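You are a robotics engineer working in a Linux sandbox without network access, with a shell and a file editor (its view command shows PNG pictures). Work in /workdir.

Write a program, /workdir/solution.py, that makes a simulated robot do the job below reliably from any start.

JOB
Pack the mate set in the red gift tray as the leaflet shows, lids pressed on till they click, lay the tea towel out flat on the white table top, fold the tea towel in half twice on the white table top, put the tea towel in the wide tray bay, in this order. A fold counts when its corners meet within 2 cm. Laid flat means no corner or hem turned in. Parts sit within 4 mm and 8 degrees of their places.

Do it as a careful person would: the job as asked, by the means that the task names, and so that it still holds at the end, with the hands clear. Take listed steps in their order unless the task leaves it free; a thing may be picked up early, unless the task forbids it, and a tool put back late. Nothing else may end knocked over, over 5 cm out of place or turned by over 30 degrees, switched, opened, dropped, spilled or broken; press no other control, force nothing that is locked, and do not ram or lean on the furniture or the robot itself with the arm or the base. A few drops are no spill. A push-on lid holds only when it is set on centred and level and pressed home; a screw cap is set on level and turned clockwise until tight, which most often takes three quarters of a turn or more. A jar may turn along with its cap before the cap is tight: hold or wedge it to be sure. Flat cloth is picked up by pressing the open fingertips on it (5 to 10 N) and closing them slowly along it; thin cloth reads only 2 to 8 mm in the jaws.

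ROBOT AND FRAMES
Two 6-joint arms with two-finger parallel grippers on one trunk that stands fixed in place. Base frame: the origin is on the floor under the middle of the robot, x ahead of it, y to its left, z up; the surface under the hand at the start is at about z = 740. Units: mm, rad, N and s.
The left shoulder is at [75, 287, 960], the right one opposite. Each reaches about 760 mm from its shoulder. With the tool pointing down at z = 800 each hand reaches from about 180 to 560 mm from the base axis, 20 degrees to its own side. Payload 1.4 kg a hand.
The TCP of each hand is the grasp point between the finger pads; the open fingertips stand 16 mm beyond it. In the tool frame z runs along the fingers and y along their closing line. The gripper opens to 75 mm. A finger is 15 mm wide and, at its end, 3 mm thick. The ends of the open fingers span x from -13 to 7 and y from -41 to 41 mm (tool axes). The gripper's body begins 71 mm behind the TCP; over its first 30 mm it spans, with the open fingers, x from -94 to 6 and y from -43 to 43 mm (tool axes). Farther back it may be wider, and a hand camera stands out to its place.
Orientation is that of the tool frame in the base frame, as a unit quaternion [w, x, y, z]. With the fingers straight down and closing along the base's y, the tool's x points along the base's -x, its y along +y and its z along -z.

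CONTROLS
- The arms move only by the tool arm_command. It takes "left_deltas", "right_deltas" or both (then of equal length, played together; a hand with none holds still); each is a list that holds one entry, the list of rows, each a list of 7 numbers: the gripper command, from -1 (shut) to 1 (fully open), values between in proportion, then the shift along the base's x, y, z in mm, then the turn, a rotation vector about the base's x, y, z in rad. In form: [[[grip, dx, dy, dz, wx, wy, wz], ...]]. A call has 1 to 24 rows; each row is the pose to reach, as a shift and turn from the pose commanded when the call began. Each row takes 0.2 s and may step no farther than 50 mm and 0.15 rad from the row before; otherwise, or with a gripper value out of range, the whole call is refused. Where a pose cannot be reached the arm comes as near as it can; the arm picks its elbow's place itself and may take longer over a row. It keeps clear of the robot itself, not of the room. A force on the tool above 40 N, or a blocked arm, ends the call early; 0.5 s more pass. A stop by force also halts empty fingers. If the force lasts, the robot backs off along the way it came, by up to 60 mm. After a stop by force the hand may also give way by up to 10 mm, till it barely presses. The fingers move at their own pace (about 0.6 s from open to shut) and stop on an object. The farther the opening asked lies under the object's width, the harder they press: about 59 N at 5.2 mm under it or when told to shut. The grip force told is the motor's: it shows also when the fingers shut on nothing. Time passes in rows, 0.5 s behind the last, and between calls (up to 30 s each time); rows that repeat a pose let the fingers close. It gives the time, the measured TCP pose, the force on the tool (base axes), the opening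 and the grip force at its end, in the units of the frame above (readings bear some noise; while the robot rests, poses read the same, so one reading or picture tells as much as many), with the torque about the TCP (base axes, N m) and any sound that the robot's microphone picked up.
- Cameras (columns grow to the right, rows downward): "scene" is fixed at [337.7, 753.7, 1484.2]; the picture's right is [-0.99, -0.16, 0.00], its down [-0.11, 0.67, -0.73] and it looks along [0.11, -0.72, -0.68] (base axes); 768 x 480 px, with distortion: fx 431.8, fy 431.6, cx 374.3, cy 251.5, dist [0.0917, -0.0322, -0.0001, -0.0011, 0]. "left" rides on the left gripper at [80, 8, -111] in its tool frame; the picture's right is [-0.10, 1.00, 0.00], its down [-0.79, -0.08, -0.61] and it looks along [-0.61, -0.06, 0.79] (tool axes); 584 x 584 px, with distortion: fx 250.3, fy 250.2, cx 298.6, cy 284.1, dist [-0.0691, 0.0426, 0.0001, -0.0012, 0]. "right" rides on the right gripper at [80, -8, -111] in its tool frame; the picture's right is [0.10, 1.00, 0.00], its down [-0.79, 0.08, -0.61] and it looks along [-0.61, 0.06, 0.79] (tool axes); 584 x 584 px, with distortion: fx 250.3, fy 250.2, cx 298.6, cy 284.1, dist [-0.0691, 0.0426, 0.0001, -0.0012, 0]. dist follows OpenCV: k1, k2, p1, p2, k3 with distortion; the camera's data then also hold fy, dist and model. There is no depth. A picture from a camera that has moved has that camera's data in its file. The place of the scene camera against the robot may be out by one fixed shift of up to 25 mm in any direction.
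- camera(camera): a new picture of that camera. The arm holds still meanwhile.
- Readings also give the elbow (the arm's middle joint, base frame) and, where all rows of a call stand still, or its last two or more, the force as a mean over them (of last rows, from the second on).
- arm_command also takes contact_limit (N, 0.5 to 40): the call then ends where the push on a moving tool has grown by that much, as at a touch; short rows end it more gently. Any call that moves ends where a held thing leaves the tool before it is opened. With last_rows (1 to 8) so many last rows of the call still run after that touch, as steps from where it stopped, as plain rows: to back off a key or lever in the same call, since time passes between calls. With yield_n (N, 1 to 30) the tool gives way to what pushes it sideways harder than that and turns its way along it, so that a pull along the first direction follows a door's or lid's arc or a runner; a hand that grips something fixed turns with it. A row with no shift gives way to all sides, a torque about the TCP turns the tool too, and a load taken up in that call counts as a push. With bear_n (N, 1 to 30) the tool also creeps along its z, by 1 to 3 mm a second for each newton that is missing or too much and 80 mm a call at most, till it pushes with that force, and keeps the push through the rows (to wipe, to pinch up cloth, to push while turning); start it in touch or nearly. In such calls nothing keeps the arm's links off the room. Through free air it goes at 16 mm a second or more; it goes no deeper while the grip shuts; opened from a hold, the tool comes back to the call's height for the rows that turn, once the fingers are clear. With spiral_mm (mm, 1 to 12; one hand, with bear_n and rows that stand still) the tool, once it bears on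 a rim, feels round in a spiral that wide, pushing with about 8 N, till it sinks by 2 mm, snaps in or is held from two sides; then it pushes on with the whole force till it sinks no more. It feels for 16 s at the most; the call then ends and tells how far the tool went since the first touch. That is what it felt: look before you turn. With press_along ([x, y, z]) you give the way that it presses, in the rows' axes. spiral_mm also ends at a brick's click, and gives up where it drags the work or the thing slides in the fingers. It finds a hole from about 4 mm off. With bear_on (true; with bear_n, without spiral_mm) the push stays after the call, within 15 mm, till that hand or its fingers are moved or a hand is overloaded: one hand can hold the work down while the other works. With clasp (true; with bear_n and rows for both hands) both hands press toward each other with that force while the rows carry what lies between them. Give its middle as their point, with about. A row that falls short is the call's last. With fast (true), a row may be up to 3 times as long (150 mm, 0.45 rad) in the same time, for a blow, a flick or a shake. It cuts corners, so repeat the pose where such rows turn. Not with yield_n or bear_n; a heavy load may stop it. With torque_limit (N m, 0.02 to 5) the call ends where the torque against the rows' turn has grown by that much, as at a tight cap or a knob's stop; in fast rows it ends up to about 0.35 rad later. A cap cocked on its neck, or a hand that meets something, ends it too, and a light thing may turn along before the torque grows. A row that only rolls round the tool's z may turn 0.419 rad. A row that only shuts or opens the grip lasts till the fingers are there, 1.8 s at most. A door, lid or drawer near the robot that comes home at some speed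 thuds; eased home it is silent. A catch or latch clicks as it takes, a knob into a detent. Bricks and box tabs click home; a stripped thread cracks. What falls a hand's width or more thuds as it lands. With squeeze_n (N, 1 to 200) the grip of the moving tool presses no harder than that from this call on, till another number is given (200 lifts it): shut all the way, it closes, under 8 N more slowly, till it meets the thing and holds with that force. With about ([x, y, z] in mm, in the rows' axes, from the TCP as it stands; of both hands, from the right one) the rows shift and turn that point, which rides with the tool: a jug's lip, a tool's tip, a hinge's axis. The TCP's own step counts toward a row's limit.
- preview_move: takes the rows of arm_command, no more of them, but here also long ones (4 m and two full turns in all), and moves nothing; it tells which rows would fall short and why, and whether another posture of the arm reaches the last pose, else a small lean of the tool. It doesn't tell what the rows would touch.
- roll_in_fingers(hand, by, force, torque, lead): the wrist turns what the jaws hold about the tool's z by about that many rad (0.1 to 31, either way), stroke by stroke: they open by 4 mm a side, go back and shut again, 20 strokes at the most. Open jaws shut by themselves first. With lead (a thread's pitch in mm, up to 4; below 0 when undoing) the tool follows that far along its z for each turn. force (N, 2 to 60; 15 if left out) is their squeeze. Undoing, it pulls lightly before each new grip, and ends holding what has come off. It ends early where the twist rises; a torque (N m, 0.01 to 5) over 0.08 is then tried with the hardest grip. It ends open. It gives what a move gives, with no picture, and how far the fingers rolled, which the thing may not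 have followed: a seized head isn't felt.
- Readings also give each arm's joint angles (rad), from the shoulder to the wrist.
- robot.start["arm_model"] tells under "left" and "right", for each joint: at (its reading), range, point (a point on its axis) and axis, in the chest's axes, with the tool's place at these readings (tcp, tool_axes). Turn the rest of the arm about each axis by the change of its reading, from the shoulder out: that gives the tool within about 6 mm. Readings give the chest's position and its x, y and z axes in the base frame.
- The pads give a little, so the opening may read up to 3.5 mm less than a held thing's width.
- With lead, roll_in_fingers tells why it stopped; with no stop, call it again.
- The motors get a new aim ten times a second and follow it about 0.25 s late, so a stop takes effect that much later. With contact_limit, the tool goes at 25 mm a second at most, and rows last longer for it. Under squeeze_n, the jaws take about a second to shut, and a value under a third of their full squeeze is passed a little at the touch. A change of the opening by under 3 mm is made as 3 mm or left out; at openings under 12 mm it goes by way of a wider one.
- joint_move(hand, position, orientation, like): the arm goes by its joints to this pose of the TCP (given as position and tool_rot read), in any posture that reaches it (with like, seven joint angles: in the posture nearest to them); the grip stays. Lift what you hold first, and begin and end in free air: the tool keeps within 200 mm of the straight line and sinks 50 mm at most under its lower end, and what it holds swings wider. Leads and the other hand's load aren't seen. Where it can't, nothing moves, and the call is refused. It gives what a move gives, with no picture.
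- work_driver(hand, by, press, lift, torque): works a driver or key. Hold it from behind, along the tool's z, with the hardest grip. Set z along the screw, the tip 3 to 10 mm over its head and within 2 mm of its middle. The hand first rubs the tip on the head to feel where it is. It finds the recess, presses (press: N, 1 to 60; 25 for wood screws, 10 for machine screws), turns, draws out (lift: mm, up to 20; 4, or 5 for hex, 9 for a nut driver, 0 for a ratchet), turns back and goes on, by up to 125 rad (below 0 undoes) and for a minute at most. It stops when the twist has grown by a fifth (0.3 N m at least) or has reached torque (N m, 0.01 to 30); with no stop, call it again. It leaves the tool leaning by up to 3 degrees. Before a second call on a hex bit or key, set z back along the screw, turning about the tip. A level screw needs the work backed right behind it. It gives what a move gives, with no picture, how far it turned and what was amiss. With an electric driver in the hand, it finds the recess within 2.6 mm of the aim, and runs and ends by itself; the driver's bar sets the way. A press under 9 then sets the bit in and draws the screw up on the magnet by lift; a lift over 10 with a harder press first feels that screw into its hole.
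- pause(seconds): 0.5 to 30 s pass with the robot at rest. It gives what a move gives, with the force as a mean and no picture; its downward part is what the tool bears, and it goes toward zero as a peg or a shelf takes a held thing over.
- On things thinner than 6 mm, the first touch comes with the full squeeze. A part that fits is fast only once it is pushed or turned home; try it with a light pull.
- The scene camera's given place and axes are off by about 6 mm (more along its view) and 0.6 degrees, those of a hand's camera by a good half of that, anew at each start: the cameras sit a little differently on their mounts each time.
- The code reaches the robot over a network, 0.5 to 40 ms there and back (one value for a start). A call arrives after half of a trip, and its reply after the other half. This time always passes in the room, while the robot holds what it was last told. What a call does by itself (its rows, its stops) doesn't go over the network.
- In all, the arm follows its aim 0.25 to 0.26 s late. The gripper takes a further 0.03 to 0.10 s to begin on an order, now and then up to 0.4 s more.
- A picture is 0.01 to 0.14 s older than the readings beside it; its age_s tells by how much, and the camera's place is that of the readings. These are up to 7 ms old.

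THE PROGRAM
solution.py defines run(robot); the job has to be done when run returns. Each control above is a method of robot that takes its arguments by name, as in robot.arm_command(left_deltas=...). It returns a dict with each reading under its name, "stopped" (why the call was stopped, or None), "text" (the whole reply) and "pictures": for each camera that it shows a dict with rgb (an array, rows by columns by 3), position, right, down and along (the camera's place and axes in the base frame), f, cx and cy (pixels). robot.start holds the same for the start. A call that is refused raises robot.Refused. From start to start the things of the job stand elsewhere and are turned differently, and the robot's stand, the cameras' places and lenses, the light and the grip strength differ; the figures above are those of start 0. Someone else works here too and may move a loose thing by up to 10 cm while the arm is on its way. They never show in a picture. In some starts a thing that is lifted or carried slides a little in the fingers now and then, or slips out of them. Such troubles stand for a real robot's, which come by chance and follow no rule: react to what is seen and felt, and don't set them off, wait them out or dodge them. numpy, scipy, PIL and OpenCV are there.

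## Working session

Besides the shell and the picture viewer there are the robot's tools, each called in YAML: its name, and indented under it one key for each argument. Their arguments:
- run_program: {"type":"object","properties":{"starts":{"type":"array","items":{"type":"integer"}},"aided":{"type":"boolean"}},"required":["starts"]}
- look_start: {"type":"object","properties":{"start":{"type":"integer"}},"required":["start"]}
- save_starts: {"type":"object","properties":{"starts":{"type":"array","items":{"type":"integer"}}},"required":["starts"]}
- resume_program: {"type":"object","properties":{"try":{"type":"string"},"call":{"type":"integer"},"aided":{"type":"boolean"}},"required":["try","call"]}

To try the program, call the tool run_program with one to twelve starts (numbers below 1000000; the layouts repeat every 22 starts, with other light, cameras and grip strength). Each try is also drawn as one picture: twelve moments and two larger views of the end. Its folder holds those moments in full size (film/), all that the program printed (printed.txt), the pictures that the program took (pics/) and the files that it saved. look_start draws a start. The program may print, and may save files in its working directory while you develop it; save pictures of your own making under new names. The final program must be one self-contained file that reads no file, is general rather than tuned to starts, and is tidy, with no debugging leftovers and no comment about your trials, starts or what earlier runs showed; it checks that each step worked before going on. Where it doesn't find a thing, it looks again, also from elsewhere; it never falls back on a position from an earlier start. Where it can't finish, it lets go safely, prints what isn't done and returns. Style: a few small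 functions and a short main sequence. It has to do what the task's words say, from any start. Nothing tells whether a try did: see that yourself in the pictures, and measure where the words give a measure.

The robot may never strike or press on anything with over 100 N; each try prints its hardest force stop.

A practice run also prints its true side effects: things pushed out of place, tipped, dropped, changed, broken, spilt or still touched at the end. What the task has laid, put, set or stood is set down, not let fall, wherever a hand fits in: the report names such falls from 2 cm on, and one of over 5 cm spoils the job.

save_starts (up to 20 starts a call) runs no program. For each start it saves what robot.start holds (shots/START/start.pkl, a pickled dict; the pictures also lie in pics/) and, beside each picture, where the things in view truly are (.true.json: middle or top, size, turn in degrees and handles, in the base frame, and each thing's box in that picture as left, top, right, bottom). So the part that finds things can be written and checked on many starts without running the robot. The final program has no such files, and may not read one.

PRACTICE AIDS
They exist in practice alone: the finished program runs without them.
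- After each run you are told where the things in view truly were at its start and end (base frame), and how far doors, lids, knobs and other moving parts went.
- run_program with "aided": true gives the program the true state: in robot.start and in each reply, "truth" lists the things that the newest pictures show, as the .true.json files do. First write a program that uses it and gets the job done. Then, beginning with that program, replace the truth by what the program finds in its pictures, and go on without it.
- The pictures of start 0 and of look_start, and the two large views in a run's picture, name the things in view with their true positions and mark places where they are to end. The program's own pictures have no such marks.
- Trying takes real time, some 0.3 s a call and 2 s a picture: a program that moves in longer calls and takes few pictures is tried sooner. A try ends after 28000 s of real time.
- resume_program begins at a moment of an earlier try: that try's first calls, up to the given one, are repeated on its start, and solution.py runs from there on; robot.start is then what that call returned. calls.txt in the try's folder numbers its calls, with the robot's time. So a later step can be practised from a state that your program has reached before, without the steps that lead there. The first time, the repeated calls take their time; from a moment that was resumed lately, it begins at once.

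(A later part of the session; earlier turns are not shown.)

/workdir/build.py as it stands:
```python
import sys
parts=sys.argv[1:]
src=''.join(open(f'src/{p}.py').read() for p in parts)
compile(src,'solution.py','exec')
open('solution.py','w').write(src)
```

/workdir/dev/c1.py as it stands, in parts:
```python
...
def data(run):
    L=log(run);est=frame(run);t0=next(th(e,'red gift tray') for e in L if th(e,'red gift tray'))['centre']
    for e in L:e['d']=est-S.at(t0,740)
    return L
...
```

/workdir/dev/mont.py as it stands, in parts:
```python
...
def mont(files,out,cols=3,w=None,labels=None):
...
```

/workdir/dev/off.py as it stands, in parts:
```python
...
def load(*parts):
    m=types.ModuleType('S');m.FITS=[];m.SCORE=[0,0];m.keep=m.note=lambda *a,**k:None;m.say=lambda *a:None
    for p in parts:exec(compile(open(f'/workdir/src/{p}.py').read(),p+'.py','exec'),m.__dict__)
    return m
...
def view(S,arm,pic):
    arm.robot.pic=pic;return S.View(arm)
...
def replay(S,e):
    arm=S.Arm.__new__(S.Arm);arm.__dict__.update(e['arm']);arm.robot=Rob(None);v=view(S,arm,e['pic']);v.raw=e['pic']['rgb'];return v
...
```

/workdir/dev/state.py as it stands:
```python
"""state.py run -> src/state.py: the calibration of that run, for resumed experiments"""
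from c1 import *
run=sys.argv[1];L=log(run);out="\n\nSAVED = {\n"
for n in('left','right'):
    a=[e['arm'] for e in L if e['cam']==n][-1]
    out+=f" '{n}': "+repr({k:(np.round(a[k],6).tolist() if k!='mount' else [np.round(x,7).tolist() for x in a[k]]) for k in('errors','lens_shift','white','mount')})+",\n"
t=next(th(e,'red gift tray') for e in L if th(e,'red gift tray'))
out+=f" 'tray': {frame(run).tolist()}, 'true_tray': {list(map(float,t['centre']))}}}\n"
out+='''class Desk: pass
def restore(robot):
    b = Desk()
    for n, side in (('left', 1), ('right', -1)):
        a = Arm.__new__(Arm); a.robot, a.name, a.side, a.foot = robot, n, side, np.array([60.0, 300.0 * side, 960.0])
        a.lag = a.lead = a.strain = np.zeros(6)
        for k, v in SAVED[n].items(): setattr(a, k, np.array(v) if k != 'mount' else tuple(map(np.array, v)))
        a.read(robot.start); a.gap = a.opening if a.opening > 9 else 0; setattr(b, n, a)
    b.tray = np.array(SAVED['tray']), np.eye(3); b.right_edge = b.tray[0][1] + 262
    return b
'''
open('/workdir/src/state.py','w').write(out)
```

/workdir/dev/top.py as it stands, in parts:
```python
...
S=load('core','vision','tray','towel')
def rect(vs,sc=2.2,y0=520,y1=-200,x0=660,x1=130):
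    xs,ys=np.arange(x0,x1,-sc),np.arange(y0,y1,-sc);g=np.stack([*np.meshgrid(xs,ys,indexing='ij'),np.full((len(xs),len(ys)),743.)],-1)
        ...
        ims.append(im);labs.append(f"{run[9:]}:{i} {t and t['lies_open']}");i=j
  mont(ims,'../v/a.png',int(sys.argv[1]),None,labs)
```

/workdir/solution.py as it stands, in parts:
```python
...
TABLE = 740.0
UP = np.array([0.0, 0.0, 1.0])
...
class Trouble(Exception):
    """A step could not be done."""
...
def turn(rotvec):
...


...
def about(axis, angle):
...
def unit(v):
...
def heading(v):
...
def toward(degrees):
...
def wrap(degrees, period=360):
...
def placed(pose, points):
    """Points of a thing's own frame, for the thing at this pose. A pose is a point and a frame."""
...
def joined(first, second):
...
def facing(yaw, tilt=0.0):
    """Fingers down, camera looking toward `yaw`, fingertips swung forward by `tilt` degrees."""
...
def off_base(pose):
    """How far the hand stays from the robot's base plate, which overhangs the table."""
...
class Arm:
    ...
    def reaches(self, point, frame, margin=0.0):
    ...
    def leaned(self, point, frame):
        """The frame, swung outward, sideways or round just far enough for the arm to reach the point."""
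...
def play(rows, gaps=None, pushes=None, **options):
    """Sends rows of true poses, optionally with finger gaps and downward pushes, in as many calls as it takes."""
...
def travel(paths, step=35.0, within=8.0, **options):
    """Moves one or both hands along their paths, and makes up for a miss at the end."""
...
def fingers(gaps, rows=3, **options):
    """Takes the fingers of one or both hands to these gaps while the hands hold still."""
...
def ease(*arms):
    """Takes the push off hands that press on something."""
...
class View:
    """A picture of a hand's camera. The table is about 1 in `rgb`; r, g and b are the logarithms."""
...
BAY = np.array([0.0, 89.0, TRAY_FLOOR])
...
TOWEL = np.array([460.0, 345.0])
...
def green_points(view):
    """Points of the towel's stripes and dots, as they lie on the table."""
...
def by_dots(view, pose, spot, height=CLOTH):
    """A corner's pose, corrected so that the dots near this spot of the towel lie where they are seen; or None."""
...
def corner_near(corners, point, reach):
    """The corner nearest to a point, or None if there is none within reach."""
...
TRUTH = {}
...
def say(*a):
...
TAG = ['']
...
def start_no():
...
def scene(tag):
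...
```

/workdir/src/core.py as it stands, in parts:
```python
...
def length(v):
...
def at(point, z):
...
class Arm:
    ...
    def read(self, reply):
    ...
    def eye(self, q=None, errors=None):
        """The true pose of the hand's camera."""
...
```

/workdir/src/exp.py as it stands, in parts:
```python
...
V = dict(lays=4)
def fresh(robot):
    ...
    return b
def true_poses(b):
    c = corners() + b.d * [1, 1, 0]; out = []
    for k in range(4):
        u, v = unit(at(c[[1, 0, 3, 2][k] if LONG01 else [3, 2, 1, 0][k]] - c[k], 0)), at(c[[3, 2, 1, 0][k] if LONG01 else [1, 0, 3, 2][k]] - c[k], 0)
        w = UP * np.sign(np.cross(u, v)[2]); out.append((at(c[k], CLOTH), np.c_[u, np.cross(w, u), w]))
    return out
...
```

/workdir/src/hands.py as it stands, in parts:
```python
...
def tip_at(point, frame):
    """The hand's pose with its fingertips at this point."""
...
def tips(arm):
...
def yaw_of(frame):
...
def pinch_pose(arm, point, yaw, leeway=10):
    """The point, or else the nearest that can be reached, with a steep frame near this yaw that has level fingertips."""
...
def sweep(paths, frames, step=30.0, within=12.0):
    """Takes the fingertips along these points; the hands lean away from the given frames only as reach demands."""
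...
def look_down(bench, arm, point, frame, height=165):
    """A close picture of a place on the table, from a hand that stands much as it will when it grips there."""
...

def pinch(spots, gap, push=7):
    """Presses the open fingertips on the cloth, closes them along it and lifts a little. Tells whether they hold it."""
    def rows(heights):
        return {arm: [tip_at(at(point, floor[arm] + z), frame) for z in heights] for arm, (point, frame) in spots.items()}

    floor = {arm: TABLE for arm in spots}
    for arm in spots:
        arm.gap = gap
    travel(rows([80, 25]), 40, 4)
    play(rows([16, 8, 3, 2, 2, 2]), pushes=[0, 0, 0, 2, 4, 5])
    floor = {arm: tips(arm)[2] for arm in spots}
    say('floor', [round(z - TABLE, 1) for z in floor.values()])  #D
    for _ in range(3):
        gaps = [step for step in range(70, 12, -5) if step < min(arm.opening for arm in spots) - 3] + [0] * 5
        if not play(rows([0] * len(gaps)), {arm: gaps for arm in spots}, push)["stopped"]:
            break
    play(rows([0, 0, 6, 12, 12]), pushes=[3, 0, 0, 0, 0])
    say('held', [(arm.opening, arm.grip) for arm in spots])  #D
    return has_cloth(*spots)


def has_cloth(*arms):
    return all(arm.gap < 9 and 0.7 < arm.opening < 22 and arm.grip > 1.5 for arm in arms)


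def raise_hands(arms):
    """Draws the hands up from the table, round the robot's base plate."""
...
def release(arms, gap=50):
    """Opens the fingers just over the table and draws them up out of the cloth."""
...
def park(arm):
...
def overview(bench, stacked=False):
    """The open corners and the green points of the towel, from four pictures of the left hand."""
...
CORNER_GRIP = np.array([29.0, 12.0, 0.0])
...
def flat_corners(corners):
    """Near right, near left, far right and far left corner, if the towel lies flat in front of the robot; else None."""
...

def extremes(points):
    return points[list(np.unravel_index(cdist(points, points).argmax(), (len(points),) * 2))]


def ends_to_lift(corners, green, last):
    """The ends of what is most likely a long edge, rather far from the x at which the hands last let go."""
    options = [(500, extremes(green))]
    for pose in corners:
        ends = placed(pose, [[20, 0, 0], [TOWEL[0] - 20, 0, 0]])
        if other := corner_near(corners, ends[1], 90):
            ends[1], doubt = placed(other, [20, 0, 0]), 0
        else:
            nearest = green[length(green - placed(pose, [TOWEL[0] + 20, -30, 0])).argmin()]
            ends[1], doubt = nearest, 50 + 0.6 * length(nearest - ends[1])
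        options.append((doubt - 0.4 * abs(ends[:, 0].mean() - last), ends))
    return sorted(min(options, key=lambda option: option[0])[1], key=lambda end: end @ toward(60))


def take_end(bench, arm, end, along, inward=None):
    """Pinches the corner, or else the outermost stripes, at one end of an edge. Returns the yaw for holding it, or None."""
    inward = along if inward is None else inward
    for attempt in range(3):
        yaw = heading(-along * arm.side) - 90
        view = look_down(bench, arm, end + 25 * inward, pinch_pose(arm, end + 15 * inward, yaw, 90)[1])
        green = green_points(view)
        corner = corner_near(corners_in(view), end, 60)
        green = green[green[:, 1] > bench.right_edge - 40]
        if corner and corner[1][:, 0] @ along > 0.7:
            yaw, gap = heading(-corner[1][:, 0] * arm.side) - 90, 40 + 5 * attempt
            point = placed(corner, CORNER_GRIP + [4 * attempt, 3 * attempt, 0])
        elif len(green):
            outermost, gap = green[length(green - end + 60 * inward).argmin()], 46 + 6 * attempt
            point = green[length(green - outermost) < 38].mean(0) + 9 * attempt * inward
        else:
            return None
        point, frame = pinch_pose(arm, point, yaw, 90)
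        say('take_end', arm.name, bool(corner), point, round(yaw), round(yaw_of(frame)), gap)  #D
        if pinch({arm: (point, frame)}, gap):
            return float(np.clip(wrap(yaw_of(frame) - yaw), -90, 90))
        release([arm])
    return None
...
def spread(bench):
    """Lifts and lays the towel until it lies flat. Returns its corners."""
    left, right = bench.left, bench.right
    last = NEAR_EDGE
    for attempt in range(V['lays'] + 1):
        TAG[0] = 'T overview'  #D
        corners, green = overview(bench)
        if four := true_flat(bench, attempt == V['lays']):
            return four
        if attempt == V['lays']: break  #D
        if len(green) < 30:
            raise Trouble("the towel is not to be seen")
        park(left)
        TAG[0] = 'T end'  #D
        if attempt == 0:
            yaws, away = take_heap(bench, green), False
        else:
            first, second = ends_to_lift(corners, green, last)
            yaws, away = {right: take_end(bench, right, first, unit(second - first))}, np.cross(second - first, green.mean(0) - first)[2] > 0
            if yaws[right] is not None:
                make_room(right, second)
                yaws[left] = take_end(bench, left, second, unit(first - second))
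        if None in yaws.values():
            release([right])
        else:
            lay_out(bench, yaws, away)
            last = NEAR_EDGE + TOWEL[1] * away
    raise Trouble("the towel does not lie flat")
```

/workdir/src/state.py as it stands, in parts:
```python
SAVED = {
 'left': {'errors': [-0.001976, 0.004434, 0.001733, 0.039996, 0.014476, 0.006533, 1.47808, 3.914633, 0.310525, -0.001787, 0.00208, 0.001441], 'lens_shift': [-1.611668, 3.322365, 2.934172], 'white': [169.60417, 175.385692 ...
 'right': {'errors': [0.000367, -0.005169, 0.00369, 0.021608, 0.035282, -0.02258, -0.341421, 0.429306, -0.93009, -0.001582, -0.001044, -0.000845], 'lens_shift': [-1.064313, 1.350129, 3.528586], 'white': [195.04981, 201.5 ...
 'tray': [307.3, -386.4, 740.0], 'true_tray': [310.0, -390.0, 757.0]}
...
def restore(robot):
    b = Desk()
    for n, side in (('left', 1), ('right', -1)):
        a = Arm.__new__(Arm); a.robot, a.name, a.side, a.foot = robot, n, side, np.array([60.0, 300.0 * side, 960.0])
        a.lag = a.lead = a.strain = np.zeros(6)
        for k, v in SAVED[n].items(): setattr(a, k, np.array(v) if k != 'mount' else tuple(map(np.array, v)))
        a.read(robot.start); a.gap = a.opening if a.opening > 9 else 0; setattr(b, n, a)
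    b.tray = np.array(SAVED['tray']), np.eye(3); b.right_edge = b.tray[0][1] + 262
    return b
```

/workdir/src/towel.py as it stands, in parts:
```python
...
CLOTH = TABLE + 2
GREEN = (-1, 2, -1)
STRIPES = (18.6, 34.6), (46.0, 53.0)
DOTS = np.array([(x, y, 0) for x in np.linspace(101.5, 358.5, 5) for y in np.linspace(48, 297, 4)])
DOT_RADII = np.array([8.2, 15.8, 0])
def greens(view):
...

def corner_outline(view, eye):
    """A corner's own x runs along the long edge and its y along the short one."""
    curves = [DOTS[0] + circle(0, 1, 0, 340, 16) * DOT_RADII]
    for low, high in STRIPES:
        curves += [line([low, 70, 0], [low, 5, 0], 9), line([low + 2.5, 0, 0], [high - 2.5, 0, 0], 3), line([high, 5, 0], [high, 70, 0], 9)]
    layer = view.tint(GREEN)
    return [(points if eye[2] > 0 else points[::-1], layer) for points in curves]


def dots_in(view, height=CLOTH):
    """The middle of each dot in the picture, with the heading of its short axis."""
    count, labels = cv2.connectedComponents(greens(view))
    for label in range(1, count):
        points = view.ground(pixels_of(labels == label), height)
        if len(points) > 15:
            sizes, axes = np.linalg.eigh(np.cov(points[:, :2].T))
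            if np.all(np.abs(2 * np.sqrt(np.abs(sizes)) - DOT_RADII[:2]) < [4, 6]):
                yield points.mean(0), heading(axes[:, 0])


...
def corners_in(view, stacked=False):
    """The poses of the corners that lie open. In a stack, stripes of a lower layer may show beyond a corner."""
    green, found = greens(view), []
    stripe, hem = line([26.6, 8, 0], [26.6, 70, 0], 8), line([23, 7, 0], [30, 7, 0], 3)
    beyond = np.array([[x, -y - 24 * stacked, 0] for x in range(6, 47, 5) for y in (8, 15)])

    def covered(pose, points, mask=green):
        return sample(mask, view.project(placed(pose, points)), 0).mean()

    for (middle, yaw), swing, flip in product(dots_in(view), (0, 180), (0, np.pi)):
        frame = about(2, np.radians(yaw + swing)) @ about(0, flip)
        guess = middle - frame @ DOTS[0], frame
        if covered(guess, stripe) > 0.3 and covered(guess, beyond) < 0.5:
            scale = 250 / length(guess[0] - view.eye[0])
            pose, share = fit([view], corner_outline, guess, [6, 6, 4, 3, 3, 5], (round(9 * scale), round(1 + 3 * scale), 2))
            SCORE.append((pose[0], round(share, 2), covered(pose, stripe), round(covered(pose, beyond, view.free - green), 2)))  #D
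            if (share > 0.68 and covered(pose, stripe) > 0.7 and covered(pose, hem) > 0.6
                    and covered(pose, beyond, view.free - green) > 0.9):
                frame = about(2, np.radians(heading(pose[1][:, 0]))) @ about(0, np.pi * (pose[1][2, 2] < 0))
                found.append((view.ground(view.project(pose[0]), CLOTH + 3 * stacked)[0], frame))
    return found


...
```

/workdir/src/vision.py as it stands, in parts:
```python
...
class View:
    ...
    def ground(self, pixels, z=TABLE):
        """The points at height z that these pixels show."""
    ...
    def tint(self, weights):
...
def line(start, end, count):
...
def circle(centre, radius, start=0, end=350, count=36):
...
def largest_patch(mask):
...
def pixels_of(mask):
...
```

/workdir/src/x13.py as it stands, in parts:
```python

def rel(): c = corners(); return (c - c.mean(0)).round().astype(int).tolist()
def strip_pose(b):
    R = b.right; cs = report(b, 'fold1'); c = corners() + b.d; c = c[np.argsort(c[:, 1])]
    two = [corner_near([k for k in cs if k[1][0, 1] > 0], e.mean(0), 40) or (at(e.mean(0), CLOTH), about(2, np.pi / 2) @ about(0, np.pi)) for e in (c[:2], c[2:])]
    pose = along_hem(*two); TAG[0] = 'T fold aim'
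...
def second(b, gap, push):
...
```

```bash
cd /workdir; cut -c1-230 runs/030_start0/log.txt
```

```text
  t4.0 r3 l n17 [462.9 276.3 847. ] e [-0.9 -0.1  0.6] [ 0.1  0.1 -0.3] F [-3.1 -1.7  0.4] op 75.1  
  t4.0 r3 r n17 [314.   18.4 847.4] e [-0.3 -1.4 -1.1] [-0.4  0.1 -0.1] F [-0.5 -1.2  0.5] op 75.1  
(-10, 30) 375 150 20 ap 7 every row is in reach [0, 0, 0, 0] [18, 15, 18, 0]
(-10, 30) 391 191 20 ap 10 every row is in reach [0, 0, 0, 0] [0, 0, 0, 0]
(-10, 30) 360 191 20 ap 22 every row is in reach [0, 0, 0, 0] [51, 36, 51, 0]
(-10, 30) 375 210 16 ap 8 every row is in reach [0, 0, 0, 0] [30, 24, 30, 0]
(-10, 30) 375 110 20 ap 7 every row is in reach [0, 0, 0, 0] [18, 15, 18, 0]
(-10, 30) 400 150 14 ap 10 every row is in reach [0, 0, 0, 6] [0, 0, 0, 0]
(-14, 34) 375 150 20 ap 20 every row is in reach [0, 0, 0, 3] [24, 6, 24, 0]
(-14, 34) 391 191 20 ap 23 every row is in reach [0, 0, 0, 6] [0, 0, 0, 0]
(-14, 34) 360 191 20 ap 27 [('right', '3', "the robot's ", '5.0')] [0, 0, 0, 0] [66, 30, 66, 0]
(-14, 34) 375 210 16 ap 20 every row is in reach [0, 0, 0, 3] [42, 18, 42, 0]
(-14, 34) 375 110 20 ap 20 every row is in reach [0, 0, 0, 3] [24, 6, 24, 0]
(-14, 34) 400 150 14 ap 23 [('right', '4', 'the other ar', '6.0')] [0, 0, 0, 9] [0, 0, 0, 0]
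(-20, 26) 375 150 20 ap 24 every row is in reach [0, 0, 0, 9] [0, 0, 0, 0]
(-20, 26) 391 191 20 ap 24 every row is in reach [3, 0, 6, 15] [0, 0, 0, 0]
(-20, 26) 360 191 20 ap 25 every row is in reach [0, 0, 0, 9] [30, 27, 30, 0]
(-20, 26) 375 210 16 ap 21 every row is in reach [0, 0, 0, 15] [9, 9, 9, 0]
(-20, 26) 375 110 20 ap 24 every row is in reach [0, 0, 3, 9] [0, 0, 0, 0]
(-20, 26) 400 150 14 ap 21 every row is in reach [12, 6, 15, 21] [0, 0, 0, 0]
(-6, 42) 375 150 20 ap 18 [('right', '3', "the robot's ", '5.0')] [0, 0, 0, 0] [60, 0, 63, 0]
(-6, 42) 391 191 20 ap 18 every row is in reach [0, 0, 0, 0] [9, 0, 9, 0]
(-6, 42) 360 191 20 ap 18 [('right', '1, 2, 3, 4, 5', "the robot's ", '38.0')] [0, 0, 0, 0] [0, 0, 0, 27]
(-6, 42) 375 210 16 ap 18 [('right', '3, 4', "the robot's ", '22.0')] [0, 0, 0, 0] [72, 0, 0, 12]
(-6, 42) 375 110 20 ap 18 [('right', '3', "the robot's ", '5.0')] [0, 0, 0, 0] [60, 0, 63, 0]
(-6, 42) 400 150 14 ap 18 every row is in reach [0, 0, 0, 0] [0, 0, 0, 0]
```

```bash
cd /workdir; cp src/hands.py src/hands_v2.py; cp src/fold.py src/fold_v2.py; cp src/towel.py src/towel_v2.py
python3 - <<'E'
import re
s=open('src/towel.py').read()
a=s.index('def corner_outline'); b=s.index('def dots_in')
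s=s[:a]+'''def stripe_end(view, near, outward):
    """The outer end of the largest piece of stripe near a point, and the direction along it from there; or None."""
    mask = greens(view)
    pixels = pixels_of(mask)
    if len(pixels):
        mask[tuple(pixels[length(view.ground(pixels, CLOTH) - near) > 200].T[::-1])] = 0
    pixels = pixels_of(largest_patch(mask))
    if len(pixels) < 200:
        return None
    points = view.ground(pixels, CLOTH + 8)
    apart = length(points - points[(points @ outward).argmax()])
    last, piece = points[apart < 24], points[apart < 60]
    inward = np.linalg.eigh(np.cov(piece.T))[1][:, 2]
    inward *= np.sign(inward @ (piece.mean(0) - last.mean(0)) + 1e-9)
    return at(last.mean(0) + inward * np.percentile((last - last.mean(0)) @ inward, 3), CLOTH), inward


def corner_outline(view, eye):
    """A corner's own x runs along the long edge and its y along the short one."""
    curves = [DOTS[0] + circle(0, 1, 0, 340, 16) * DOT_RADII]
    for low, high in STRIPES:
        curves += [line([low, 95, 0], [low, 32, 0], 9), line([high, 32, 0], [high, 95, 0], 9)]
    layer = view.tint(GREEN)
    return [(points if eye[2] > 0 else points[::-1], layer) for points in curves]


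'''+s[b:]
s=s.replace('''stripe, hem = line([26.6, 8, 0], [26.6, 70, 0], 8), line([23, 7, 0], [30, 7, 0], 3)''','''stripe = line([26.6, 35, 0], [26.6, 90, 0], 8)''')
s=s.replace('''if (share > 0.68 and covered(pose, stripe) > 0.7 and covered(pose, hem) > 0.6
                    and covered(pose, beyond, view.free - green) > 0.9):''','''if share > 0.68 and covered(pose, stripe) > 0.7 and covered(pose, beyond, view.free - green) > 0.9:''')
open('src/towel.py','w').write(s)
E
cat dev/off.py | head -40
cat > dev/k3.py <<'E'
from top import *
import time
S2=load('core','vision','tray','towel_v2')
ims=[];labs=[]
for s in (0,1,2,3,4,5,6,7,8,10,11,12):
    run=f'024_start{s}';L=data(run);I=[i for i,e in enumerate(L) if e['tag']=='T overview'][4::4]
    for i in I[:3]:
        vs=[replay(S,e) for e in L[i:i+4]];im,px=rect(vs,3.0)
        for v in vs:
            for p,f in S.corners_in(v):cv2.line(im,px(p),px(p+40*f[:,0]),(0,0,255),1);cv2.line(im,px(p),px(p+25*f[:,1]),(255,0,0),1)
        for e in L[i:i+4]:
            for p,f in S2.corners_in(replay(S2,e)):cv2.circle(im,px(p),4,(0,140,255),1)
        ims.append(im);labs.append(f'{s}:{i}')
mont(ims,'../v/a.png',6,None,labs)
E
cd dev; time python3 k3.py
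```

```text
"""offline harness: load src parts, rebuild Views from logs"""
import sys,pickle,cv2,glob,types,numpy as np
from mont import mont
np.set_printoptions(precision=1,suppress=True,linewidth=200)
def load(*parts):
    m=types.ModuleType('S');m.FITS=[];m.SCORE=[0,0];m.keep=m.note=lambda *a,**k:None;m.say=lambda *a:None
    for p in parts:exec(compile(open(f'/workdir/src/{p}.py').read(),p+'.py','exec'),m.__dict__)
    return m
class Rob:
    def __init__(s,start):s.start=start;s.pic=None
    def camera(s,camera):return dict(pictures={camera:s.pic})
def start(n):return pickle.load(open(f'/workdir/shots/{n}/start.pkl','rb'))
def view(S,arm,pic):
    arm.robot.pic=pic;return S.View(arm)
def log(run):
    L=pickle.load(open(glob.glob(f'/workdir/runs/{run}')[0]+'/log.pkl','rb'))
    for e in L:
        if e['pic']['rgb'].ndim<3:e['pic']['rgb']=cv2.imdecode(e['pic']['rgb'],1)
    return L
def replay(S,e):
    arm=S.Arm.__new__(S.Arm);arm.__dict__.update(e['arm']);arm.robot=Rob(None);v=view(S,arm,e['pic']);v.raw=e['pic']['rgb'];return v
def canvas(v,sc=2,gamma=.75):
    im=getattr(v,'raw',v.rgb*190);im=(np.clip(im/255.,0,1)**gamma*255).astype(np.uint8)
    return cv2.resize(im[...,::-1],None,fx=sc,fy=sc,interpolation=cv2.INTER_CUBIC)
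def dots(im,uv,sc=2,col=(0,255,255),r=1):
    for u in (np.reshape(uv,(-1,2))+.5)*sc-.5:
        if abs(u).max()<5000:cv2.circle(im,(int(u[0]*16),int(u[1]*16)),int(16*r),col,-1,cv2.LINE_AA,4)
    return im
def drawfit(S,v,pose,sc=2,im=None,k=-1):
    im=canvas(v,sc) if im is None else im;found,hit=S.FITS[k];i=0
    for w,P,px,n in found:
        h=hit[i:i+len(P)];i+=len(P)
        if w is v:uv=v.project(S.placed(pose,P));dots(im,uv[h],sc,(0,255,0));dots(im,uv[~h],sc,(255,0,255))
    return im
def crop(im,uv,r,sc=2):
    u,w=(np.array(uv)*sc).astype(int);r=int(r*sc);return cv2.getRectSubPix(im,(2*r,2*r),(float(u),float(w)))
def th(e,n):return next((t for t in e['truth'] or [] if t['name']==n),None)
real	1m26.920s
user	1m18.829s
sys	0m3.629s
```

View /workdir/v/a.png

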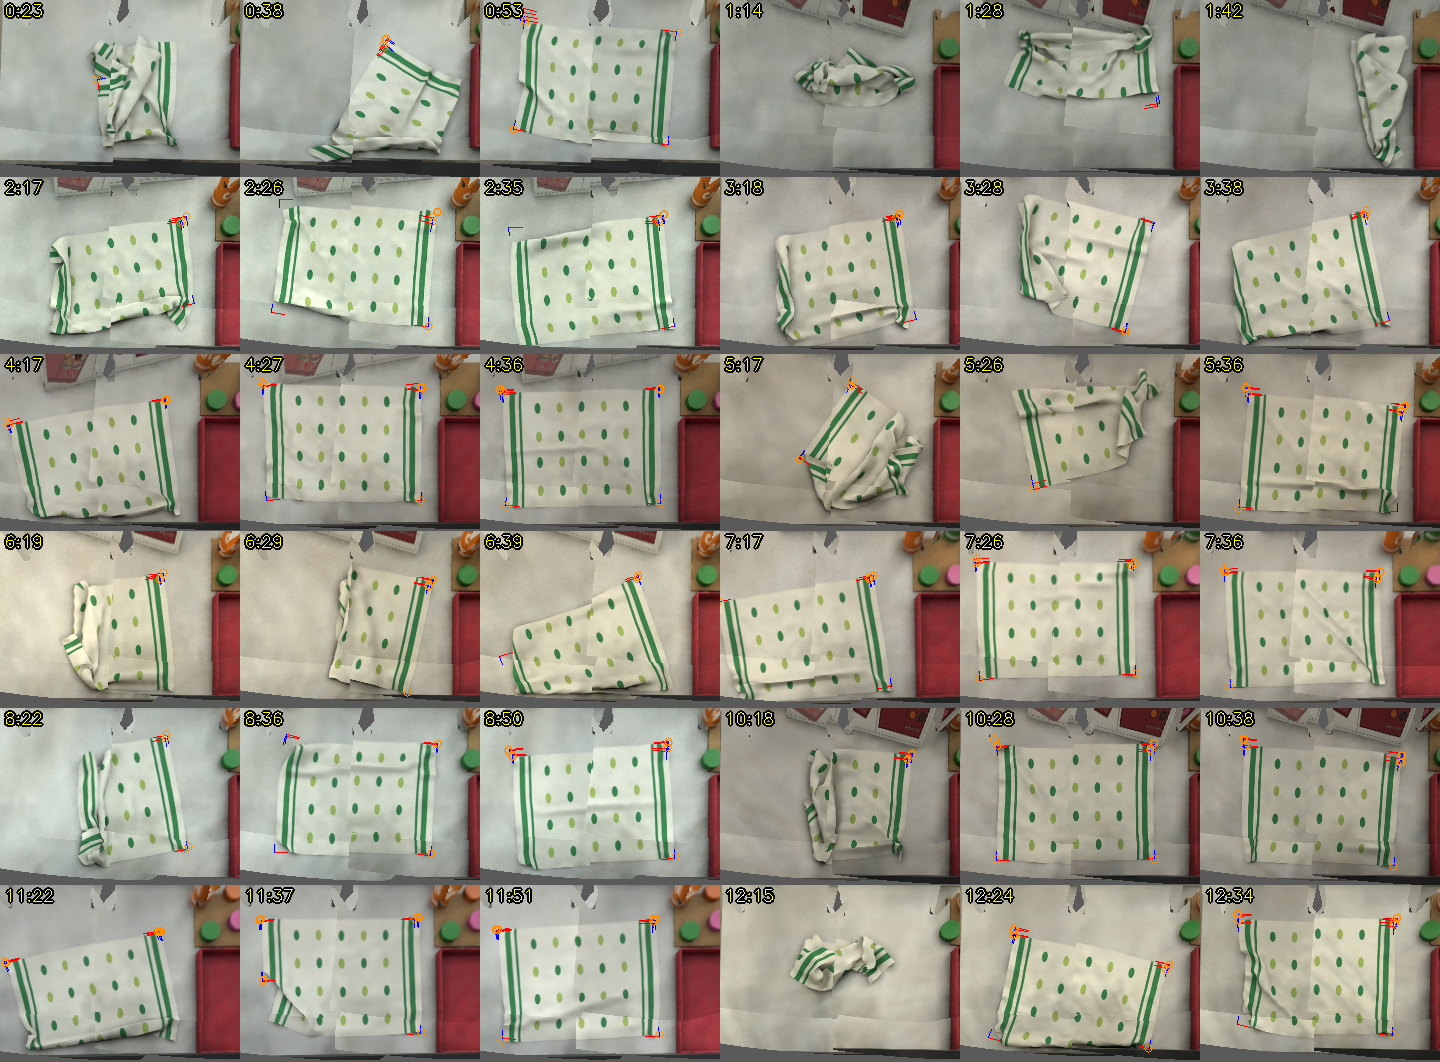

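```bash
cd /workdir; python3 - <<'E'
s=open('src/hands.py').read()
a=s.index('def pinch(spots'); b=s.index('def has_cloth')
s=s[:a]+'''def hover(spots, heights):
    return {arm: [tip_at(at(point, TABLE + z), frame) for z in heights] for arm, (point, frame) in spots.items()}


def close_on(spots, push=7):
    """Presses the open fingertips on the cloth, closes them along it and lifts a little. Tells whether they hold it."""
    def rows(heights):
        return {arm: [tip_at(at(point, floor[arm] + z), frame) for z in heights] for arm, (point, frame) in spots.items()}

    floor = {arm: tips(arm)[2] for arm in spots}
    say('floor', [round(float(z - TABLE), 1) for z in floor.values()])  #D
    for _ in range(8):
        gaps = {arm: np.linspace(min(arm.opening - 4, arm.gap), 0, 2 + int(max(arm.opening for arm in spots) / 5)) for arm in spots}
        gaps = {arm: [*np.where(steps > 12, steps, 0), 0, 0] for arm, steps in gaps.items()}
        if not play(rows([0] * len(gaps[next(iter(spots))])), gaps, push)["stopped"]:
            break
    play(rows([0, 0, 6, 12, 12]), pushes=[3, 0, 0, 0, 0])
    say('held', [(arm.opening, arm.grip) for arm in spots])  #D
    return has_cloth(*spots)


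def pinch(spots, gap, push=7, above=80):
    """Comes down on these spots, each a point and a frame, with the fingers this far open, and pinches the cloth."""
    for arm in spots:
        arm.gap = gap
    travel(hover(spots, [above, 25]), 40, 4)
    play(hover(spots, [16, 8, 3, 2, 2, 2]), pushes=[0, 0, 0, 2, 4, 5])
    return close_on(spots, push)


def pinch_corners(corners, gap=40):
    """Pinches corners. The fingers come from within and open there, so that they first lay over what stands up."""
    def rows(way):
        return {arm: [tip_at(at(point + corners[arm][1] @ [x, y, 0], TABLE + z), frame) for x, y, z in way]
                for arm, (point, frame) in spots.items()}

    spots = {arm: pinch_pose(arm, placed(pose, CORNER_GRIP), heading(-pose[1][:, 0] * arm.side) - 90, 90) for arm, pose in corners.items()}
    for arm in spots:
        arm.gap = 13
        say('take_end', arm.name, True, spots[arm][0], 0, round(yaw_of(spots[arm][1])), gap)  #D
    travel(rows([(22, 55, 75), (22, 52, 18)]), 40, 5)
    play(rows([(21, 40, 14), (20, 28, 12), (18, 16, 11), (17, 4, 10), (16, 0, 7), (16, 0, 3), (16, 0, 2)]), pushes=[0] * 5 + [1, 2])
    shares = np.linspace(0.2, 1, 5).tolist() + [1, 1]
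    play(rows([(16 * (1 - share), 0, 2) for share in shares]), {arm: 13 + (gap - 13) * np.array(shares) for arm in spots}, [2] * 5 + [4, 5])
    return close_on(spots)


'''+s[b:]
s=s[:s.index('def extremes')]
s+='''def extremes(points):
    return points[list(np.unravel_index(cdist(points, points).argmax(), (len(points),) * 2))]


def take_end(bench, arm, end, along):
    """Pinches the corner, or else the outermost stripes, at one end of an edge. Returns the yaw for holding it, or None."""
    for attempt in range(3):
        yaw = heading(-along * arm.side) - 90
        view = look_down(bench, arm, end + 25 * along, pinch_pose(arm, end + 15 * along, yaw, 90)[1])
        green = green_points(view)
        corner = corner_near(corners_in(view), end, 60)
        green = green[green[:, 1] > bench.tray_edge + 10]
        if corner and corner[1][:, 0] @ along > 0.7 and attempt < 2:
            yaw = heading(-corner[1][:, 0] * arm.side) - 90
            held = pinch_corners({arm: joined(corner, (np.array([4, 14, 0]) * attempt, np.eye(3)))}, 40 + 5 * attempt)
        elif len(green):
            outermost = green[length(green - end + 60 * along).argmin()]
            spot = pinch_pose(arm, green[length(green - outermost) < 38].mean(0) + 9 * attempt * along, yaw, 90)
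            say('take_end', arm.name, False, spot[0], round(yaw), round(yaw_of(spot[1])), 46 + 6 * attempt)  #D
            held = pinch({arm: spot}, 46 + 6 * attempt)
        else:
            return None
        if held:
            return float(np.clip(wrap(yaw_of(arm.frame) - yaw), -90, 90))
        release([arm])
    return None


def take_stripe(bench, arm, near, outward, yaw, beside):
    """Pinches the hem at the end of a stripe, or this far to the right of it. Tells whether that worked."""
    for attempt in range(3):
        found = None
        for _ in range(3):
            view = look_down(bench, arm, near + 10 * outward, facing(yaw), 140)
            if found := stripe_end(view, near, outward):
                near, before = found[0], near
                say('stripe_end', *found, corners() + bench.d)  #D
                if length(near - before) < 35:
                    break
        if found:
            point = near + (14 + 8 * attempt) * found[1] + beside * np.cross(found[1], UP)
            spot = pinch_pose(arm, np.maximum(point, [0, bench.tray_edge + 45, 0]), heading(found[1]), 90)
            say('take_end', arm.name, False, spot[0], 0, round(yaw_of(spot[1])), 42)  #D
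            if pinch({arm: spot}, 42, above=110):
                return True
            release([arm])
    return False


def take_heap(bench, green):
    """Draws a heap open by the end of its top stripe and takes the hem that this lays bare. Returns the yaws for holding it."""
    left, right, middle = bench.left, bench.right, green.mean(0)
    if not take_stripe(bench, right, middle + [20, -80, 0], toward(-80), 70, 0):
        return {right: None}
    start, end = tips(right), max(middle[1] - 520, bench.tray_edge - 195)
    sweep({right: [start + [0, -20, 25], at(start + [10, -100, 0], TABLE + 150), [340, end + 130, TABLE + 230]]}, {right: facing(10, 10)})
    for y, z in ((130, 230), (65, 200)):  #D
        sweep({right: [[340, end + y, TABLE + z]]}, {right: facing(10, 10)}); look_down(bench, left, at([260, end + 330], CLOTH), facing(0), 200)  #D
    sweep({right: [[340, end, TABLE + 170]]}, {right: facing(10, 10)})
    return {right: 0, left: 0 if take_stripe(bench, left, at([245, end + 320], CLOTH), toward(190), 0, V['beside']) else None}


def take_far_edge(bench, corners, green):
    """Takes the towel by the two ends of its far edge. Returns the yaws for holding it."""
    left, right = bench.left, bench.right
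    ends = [green[(green @ toward(angle)).argmax()] for angle in (-45, 45)]
    if length(ends[0] - ends[1]) < 250:
        ends = sorted(extremes(green), key=lambda end: end @ toward(60))
    along = unit(ends[1] - ends[0])
    if (yaw := take_end(bench, right, ends[0], along)) is None:
        return {right: None}
    make_room(right, ends[1])
    return {right: yaw, left: take_end(bench, left, ends[1], -along)}


def make_room(right, target):
    """Swings the right hand, with its corner, round the place that the left hand is going to."""
    offset = at(tips(right) - target, 0)
    if offset[1] > -250:
        side = np.sign(offset[0])
        goal = target + [side * min(abs(offset[0]), np.sqrt(max(length(offset) ** 2 - 290 ** 2, 0))), -290, 0]
        raise_hands([right])
        sweep({right: [at([np.clip(goal[0], 290, 480), goal[1]], TABLE + 90)]}, {right: right.frame})


def stretch(bench, frames):
    """Lifts the towel and draws the hands apart until it is taut. Returns the y of each hand, or None after a slip."""
    left, right = bench.left, bench.right
    start, span = bench.right_edge + 45, length(tips(left) - tips(right))
    raise_hands(frames)
    for wanted in np.arange(max(span - 25, 270), 580, 20):
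        sweep({right: [[400, start, 960]], left: [[400, start + wanted, 960]]}, frames, within=40)
        span = tips(left)[1] - tips(right)[1]
        say('stretch', round(wanted), round(span))  #D
        if not has_cloth(left, right):
            return None
        if 9 < wanted - span < 40:
            break
    return {right: start, left: start + span - 6}


def draw(sides, frames, way, step=25):
    """Takes both hands side by side along a way of (x, height over the table)."""
    sweep({arm: [[x, y, TABLE + z] for x, z in way] for arm, y in sides.items()}, frames, step)


def smooth_out(arms):
    """Opens the fingers along the cloth, so that the outer ones draw the pinched corners flat."""
    play(hover({arm: (tips(arm), arm.frame) for arm in arms}, (5, 2, 2, 2)), pushes=[0, 1, 2, 2])
    gaps = np.linspace(12, 56, 6)
    play({arm: [tip_at(tips(arm) + arm.frame[:, 1] * arm.side * gap / 2, arm.frame) for gap in gaps] for arm in arms},
         {arm: gaps for arm in arms}, 2)
    ease(*arms)


def taut_way(size, drag):
    """The way that lays a hanging cloth down taut: distances still to go, and heights. Its free edge slides by `drag`."""
    return [(size * left + drag * share, max(size * height, 10)) for left, share, height in (
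        (1, 1, 1.06), (0.9, 1, 0.99), (0.73, 0.8, 0.9), (0.37, 0.5, 0.6), (0.135, 0.25, 0.3), (0.04, 0.1, 0.13), (0, 0, 0))]


LAYS = {"near": [(573, 360), (551, 315), (433, 205), (318, 103), (243, 35), (228, 20), (218, 10)],
        "far": [(543 - distance, height) for distance, height in taut_way(335, 20)],
        "over near": [(573, 360), (551, 315), (470, 235), (390, 150), (335, 85), (310, 58), (290, 42)],
        "over far": [(478 - distance, height) for distance, height in taut_way(290, 0)[:-1]]}


def lay_out(bench, yaws, how):
    """Lets the towel hang from both hands and draws it down onto the table, to its near or far side or turning it over."""
    frames = {arm: facing(yaw, 16 * (how == "far") * np.cos(np.radians(yaw))) for arm, yaw in yaws.items()}
    if sides := stretch(bench, frames):
        way = LAYS[how]
        draw(sides, frames, [(380, 410)] * 4)
        scene('hang')  #D
        draw(sides, frames, [(way[0][0], 410), way[0], *way[:-2]])
        draw(sides, {arm: pinch_pose(arm, at([way[-1][0], sides[arm]], CLOTH), yaw)[1] for arm, yaw in yaws.items()}, way[-2:])
        scene('lay ' + how)  #D
        if way[-1][1] > 30:
            fingers({arm: 50 for arm in frames})
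            draw(sides, frames, [(way[-1][0] + 35 * np.sign(way[-1][0] - way[0][0]), 40)])
        elif sides[bench.left] - sides[bench.right] < TOWEL[0] and all(abs(yaw) < 35 for yaw in yaws.values()):
            smooth_out(list(frames))
    release(list(frames))


def close_look(bench, arm, corner):
    """A corner's pose as the hand sees it from close by, or None."""
    yaw = heading(-corner[1][:, 0] * arm.side) - 90
    view = look_down(bench, arm, placed(corner, [25, 20, 0]), pinch_pose(arm, placed(corner, CORNER_GRIP), yaw, 90)[1], 130)
    return corner_near(corners_in(view), corner[0], 40)


def settle_corners(bench, two):
    """Pinches the right and the left corner of an edge and strokes them out, which takes their curl out."""
    corners = {arm: close_look(bench, arm, corner) or corner for arm, corner in zip((bench.right, bench.left), two)}
    pinch_corners(corners)
    smooth_out(list(corners))
    release(list(corners))


def spread(bench):
    """Lifts and lays the towel until it lies flat. Returns its corners."""
    plan = list(V['plan'])
    for attempt in range(V['lays'] + 1):
        TAG[0] = 'T overview'  #D
        corners, green = overview(bench)
        if len(green) < 30:
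            raise Trouble("the towel is not to be seen")
        if not plan and (four := flat_corners(corners)):
            TAG[0] = 'T settle'  #D
            settle_corners(bench, four[:2])
            TAG[0] = 'T check'  #D
            four = [close_look(bench, arm, corner) or corner for arm, corner in zip((bench.right, bench.left) * 2, four)]
            TAG[0] = 'T flat overview'; overview(bench); say('FLAT', attempt, corners_truth())  #D
            return four
        if attempt == V['lays']: break  #D
        park(bench.left)
        TAG[0] = 'T end'  #D
        heap = length(np.subtract(*extremes(green))) < 340
        if heap:
            plan = list(V['plan'])
        yaws = take_heap(bench, green) if heap else take_far_edge(bench, corners, green)
        if None in yaws.values():
            release([bench.right])
        else:
            lay_out(bench, yaws, plan.pop(0) if plan else "far")
    raise Trouble("the towel does not lie flat")
'''
open('src/hands.py','w').write(s)
E
cat > src/fold.py <<'E'


# ---------------------------------------------------------------- folding the towel

HALF = TOWEL / 2


def along_hem(first, second):
    """The pose of a corner, turned so that its long edge points at the other corner."""
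    swing = heading(second[0] - first[0]) - heading(first[1][:, 0])
    return first[0], about(2, np.radians(swing)) @ first[1]


def crease_poses(tilts, span, middle, yaw):
    """Poses of the hands at both ends of a crease. They lean along it by their tilts, and about it as reach demands."""
    poses = {}
    for arm, tilt in tilts.items():
        point, frame = middle + arm.side * span / 2 * toward(yaw), facing(yaw, tilt)
        options = [tip_at(point, turn(toward(yaw) * np.radians(lean)) @ frame) for lean in sorted(range(-75, 76, 3), key=abs)]
        fits = (pose for pose in options if arm.reaches(*pose, 0.03) and off_base(pose) > 0)
        poses[arm] = next(fits, None) or tip_at(point, arm.leaned(options[0][0], frame))
    return poses


def carry(tilts, span, way, step):
    """Takes a crease along a way of (middle, yaw)."""
    poses = [crease_poses(tilts, span, *stop) for stop in way]
    return travel({arm: [pose[arm] for pose in poses] for arm in tilts}, step, 12)


def fold_way(start, start_yaw, end, yaw, size, drag):
    """The way up into the hang, and the way down onto the table with the crease leading. A size below 0 leads away."""
    back, size = toward(yaw - 90) * np.sign(size), abs(size)
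    down = [(at(end, TABLE + height) + distance * back, yaw) for distance, height in taut_way(size, drag)]
    top, middle = TABLE + size + 25, at([400, end[1]], 0)
    up = [(at(start + (middle - start) * share, TABLE + size * rise), start_yaw + (yaw - start_yaw) * share)
          for share, rise in ((0, 0.25), (0.15, 0.6), (0.5, 1.0))]
    return up + [(at(middle, top), yaw), (at(down[0][0], top), yaw), down[0]], down[1:]


def crease(bench, tilts, end, yaw, size, drag):
    """Lifts the pinched towel and draws it down doubled."""
    ends = {arm: tips(arm) for arm in tilts}
    across = ends[bench.left] - ends[bench.right]
    up, down = fold_way(sum(ends.values()) / 2, heading(across), end, yaw, size, drag)
    carry(tilts, length(across) - 2, up + up[-1:] * 2, 20)
    scene('fold hang')  #D
    carry(tilts, length(across) - 2, down, 15)
    scene('fold laid')  #D
    fingers({arm: 46 for arm in tilts})
    lead = 14 * toward(yaw + 90) * np.sign(size)
    travel({arm: [(arm.point + lead + z * UP, arm.frame) for z in (15, 60)] for arm in tilts}, 15, 30)
    travel({arm: [(arm.point + 70 * arm.side * toward(yaw) + 60 * UP, arm.frame)] for arm in tilts}, 30, 30)


def aim(bench, arm, corner, spot, yaw, height=CLOTH):
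    """A corner's pose after a close look at the dots round a spot of the towel."""
    point = placed(corner, spot)
    TAG[0] = 'T fold aim'  #D
    return by_dots(look_down(bench, arm, point, pinch_pose(arm, point, yaw)[1]), corner, spot, height) or corner


def top_corner(bench, yaw, hand):
    """The open corner of the folded towel whose long edge heads this way. `hand` tells to which side the short edge goes."""
    TAG[0] = 'T fold overview'  #D
    corners, _ = overview(bench, stacked=True)
    say('RESULT', rel(), TRUTH['tea towel']['top_z'])  #D
    park(bench.left)
    for pose in corners:
        if pose[1][:, 0] @ toward(yaw) > 0.85 and pose[1][2, 2] * hand > 0:
            return pose
    raise Trouble("the folded towel shows no open corner")


def first_fold(bench, four):
    """Lifts the towel by the middles of its short edges and draws it down doubled, aslant. Returns its near right corner."""
    left, right = bench.left, bench.right
    park(left)
    spots = {}
    for arm, two, inset in ((right, four[:2], 95), (left, four[1::-1], 45)):
        corner = aim(bench, arm, along_hem(*two), [inset, HALF[1], 0], 90)
        spots[arm] = pinch_pose(arm, placed(corner, [15, HALF[1] + 2, 0]), 90 + wrap(heading(corner[1][:, 0]) - 90, 180))
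    say('MID', [s[0] for s in spots.values()], corners().mean(0) + bench.d)  #D
    if not pinch(spots, 44):
        raise Trouble("the towel's middle could not be pinched")
    crease(bench, {left: 0, right: 0}, at([385, max(150, bench.tray_edge + 275)], 0) + 86 * toward(20), 110, -HALF[1], 35)
    return top_corner(bench, 110, -1)


def second_fold(bench, corner):
    """Lifts the strip by both ends of its middle line, turns it and draws it down doubled. Returns its top corner."""
    left, right, span = bench.left, bench.right, 134
    spot = [HALF[0], HALF[1] / 2, 0]
    corner = aim(bench, right, corner, spot, 20, CLOTH + 4)
    middle, yaw = placed(corner, spot), heading(corner[1][:, 1])
    lean = np.clip(24 + 0.3 * (middle[0] - 375), 16, 34)
    tilts = {left: lean - 42, right: lean}
    poses = crease_poses(tilts, span, middle + 45 * UP, yaw)
    travel({left: [(poses[left][0] + [0, 140, z], poses[left][1]) for z in (60, 0)],
            right: [(poses[right][0] + [20, -20, 50], poses[right][1]), poses[right]]}, 40, 20)
    before = corners()  #D
    held = pinch({arm: (middle + arm.side * span / 2 * toward(yaw), facing(yaw, tilt)) for arm, tilt in tilts.items()}, *V['pinch2'], above=45)
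    TAG[0] = 'T pinched'; View(right); View(left); say('MID2', middle, yaw, right.opening, left.opening, (corners() - before)[:, :2].tolist())  #D
    if not held:
        raise Trouble("the strip's middle could not be pinched")
    crease(bench, tilts, np.array([310, 110, 0]), 85, HALF[0], 25)
    return top_corner(bench, 175, -1)


def scoop(bench, corner):
    """Slides one finger under the crease of the folded towel and grips it. Tells whether that worked."""
    arm, lean = bench.right, np.radians(30)
    corner = aim(bench, arm, corner, [HALF[0] - 70, HALF[1] / 2, 0], 85, CLOTH + 8)
    inward = -corner[1][:, 0]
    frame = turn(np.cross(inward, UP) * lean) @ facing(heading(inward) + 90)
    low = tip_at(placed(corner, [HALF[0] - 20, HALF[1] / 2, 0]), frame)[0] + (22 * np.sin(lean) + 1) * UP

    def rows(way):
        return {arm: [(low + ahead * inward + z * UP, frame) for ahead, z in way]}

    arm.gap = 44
    travel(rows([(-20, 70), (-25, 12)]), 30, 4)
    play(rows([(-25, 3), (-22, 0), (-15, 0), (-5, 0), (5, 0), (12, 0), (12, 0)]), pushes=[0, 1, 1, 1, 1, 1, 1])
    TAG[0] = 'T scooped'; View(arm)  #D
    gaps = np.r_[np.linspace(40, 12, 6), [0] * 5]
    play(rows([(12 - shut * np.cos(lean) / 4, -shut * np.sin(lean) * 0.4) for shut in 44 - np.maximum(gaps, 12)]), {arm: gaps})
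    fingers({arm: 0})
    say('MID3', arm.opening, arm.grip); View(arm); say('RESULT pinched', rel())  #D
    return has_cloth(arm)


def lay_in_bay(bench):
    """Lifts the folded towel by its crease and draws it down into the bay."""
    arm, bay = bench.right, placed(bench.tray, BAY)
    start, upright = tips(arm), {arm: facing(90)}
    sweep({arm: [start + [25, 0, 60]]}, {arm: arm.frame}, 20)
    sweep({arm: [start + [120, 0, 200], start + [130, -20, 275]]}, upright, 20)
    way = [[bay[0] + 112 - distance, bay[1], TABLE + 8 + height] for distance, height in taut_way(215, 20)]
    sweep({arm: [[380, bay[1] + 60, 1030], at(way[0], 1030), way[0], way[0]]}, upright, 20)
    scene('bay hang'); say('RESULT bayhang', rel())  #D
    sweep({arm: way[1:4]}, upright, 15)
    sweep({arm: way[4:]}, {arm: about(1, np.radians(20)) @ upright[arm]}, 15)
    fingers({arm: 36})
    release([arm], 36)
    TAG[0] = 'T bay'; look_down(bench, arm, bay, facing(0), 230); say('RESULT bay', rel(), TRUTH['tea towel']['top_z'], corners().mean(0) + bench.d - bay)  #D
E
python3 - <<'E'
s=open('/workdir/src/exp.py').read()
s=s[:s.index('def true_poses')].replace("    b.right_edge =","    b.tray_edge = b.tray[0][1] + 212\n    b.right_edge =")
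s+='''def rel(): c = corners(); return (c - c.mean(0)).round().astype(int).tolist()
def corners_truth():
    c = corners(); return (pdist(c[:, :2]) - pdist([[0, 0], [465, 0], [465, 349], [0, 349]])).round(), c[:, 2], TRUTH['tea towel']['lies_open'], TRUTH['tea towel']['top_z']
'''
open('/workdir/src/exp.py','w').write(s)
s=open('/workdir/dev/state.py').read().replace("b.right_edge = b.tray[0][1] + 262","b.tray_edge = b.tray[0][1] + 212; b.right_edge = max(b.tray_edge + 50, -70); b.d = b.tray[0] - at(SAVED['true_tray'], TABLE)")
open('/workdir/dev/state.py','w').write(s)
E
cat > src/x16.py <<'E'
def main(robot):
    b = fresh(robot); N = [0, 1, 2, 3, 4, 5, 6, 7, 8, 10, 11, 12].index(start_no())
    V.update(plan=[("near", "over near", "far"), ("over far", "far")][N % 2], beside=[36, 36, 55, 55][N % 4], lays=4, pinch2=[(72, 16), (72, 16), (62, 12), (62, 12)][N % 4]); say('variant', V)
    four = spread(b)
    c = second_fold(b, first_fold(b, four))
    if scoop(b, c): lay_in_bay(b)
E
python3 build.py core vision tray towel hands fold debug exp x16; python3 -m pyflakes solution.py 2>&1 | head; grep -n "CORNER_GRIP =" -B3 -A3 solution.py
```

```text
python3.13: No module named pyflakes
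796-
797-# ---------------------------------------------------------------- laying the towel out
798-
799:CORNER_GRIP = np.array([29.0, 12.0, 0.0])
800-NEAR_EDGE = 208.0
801-
802-
```

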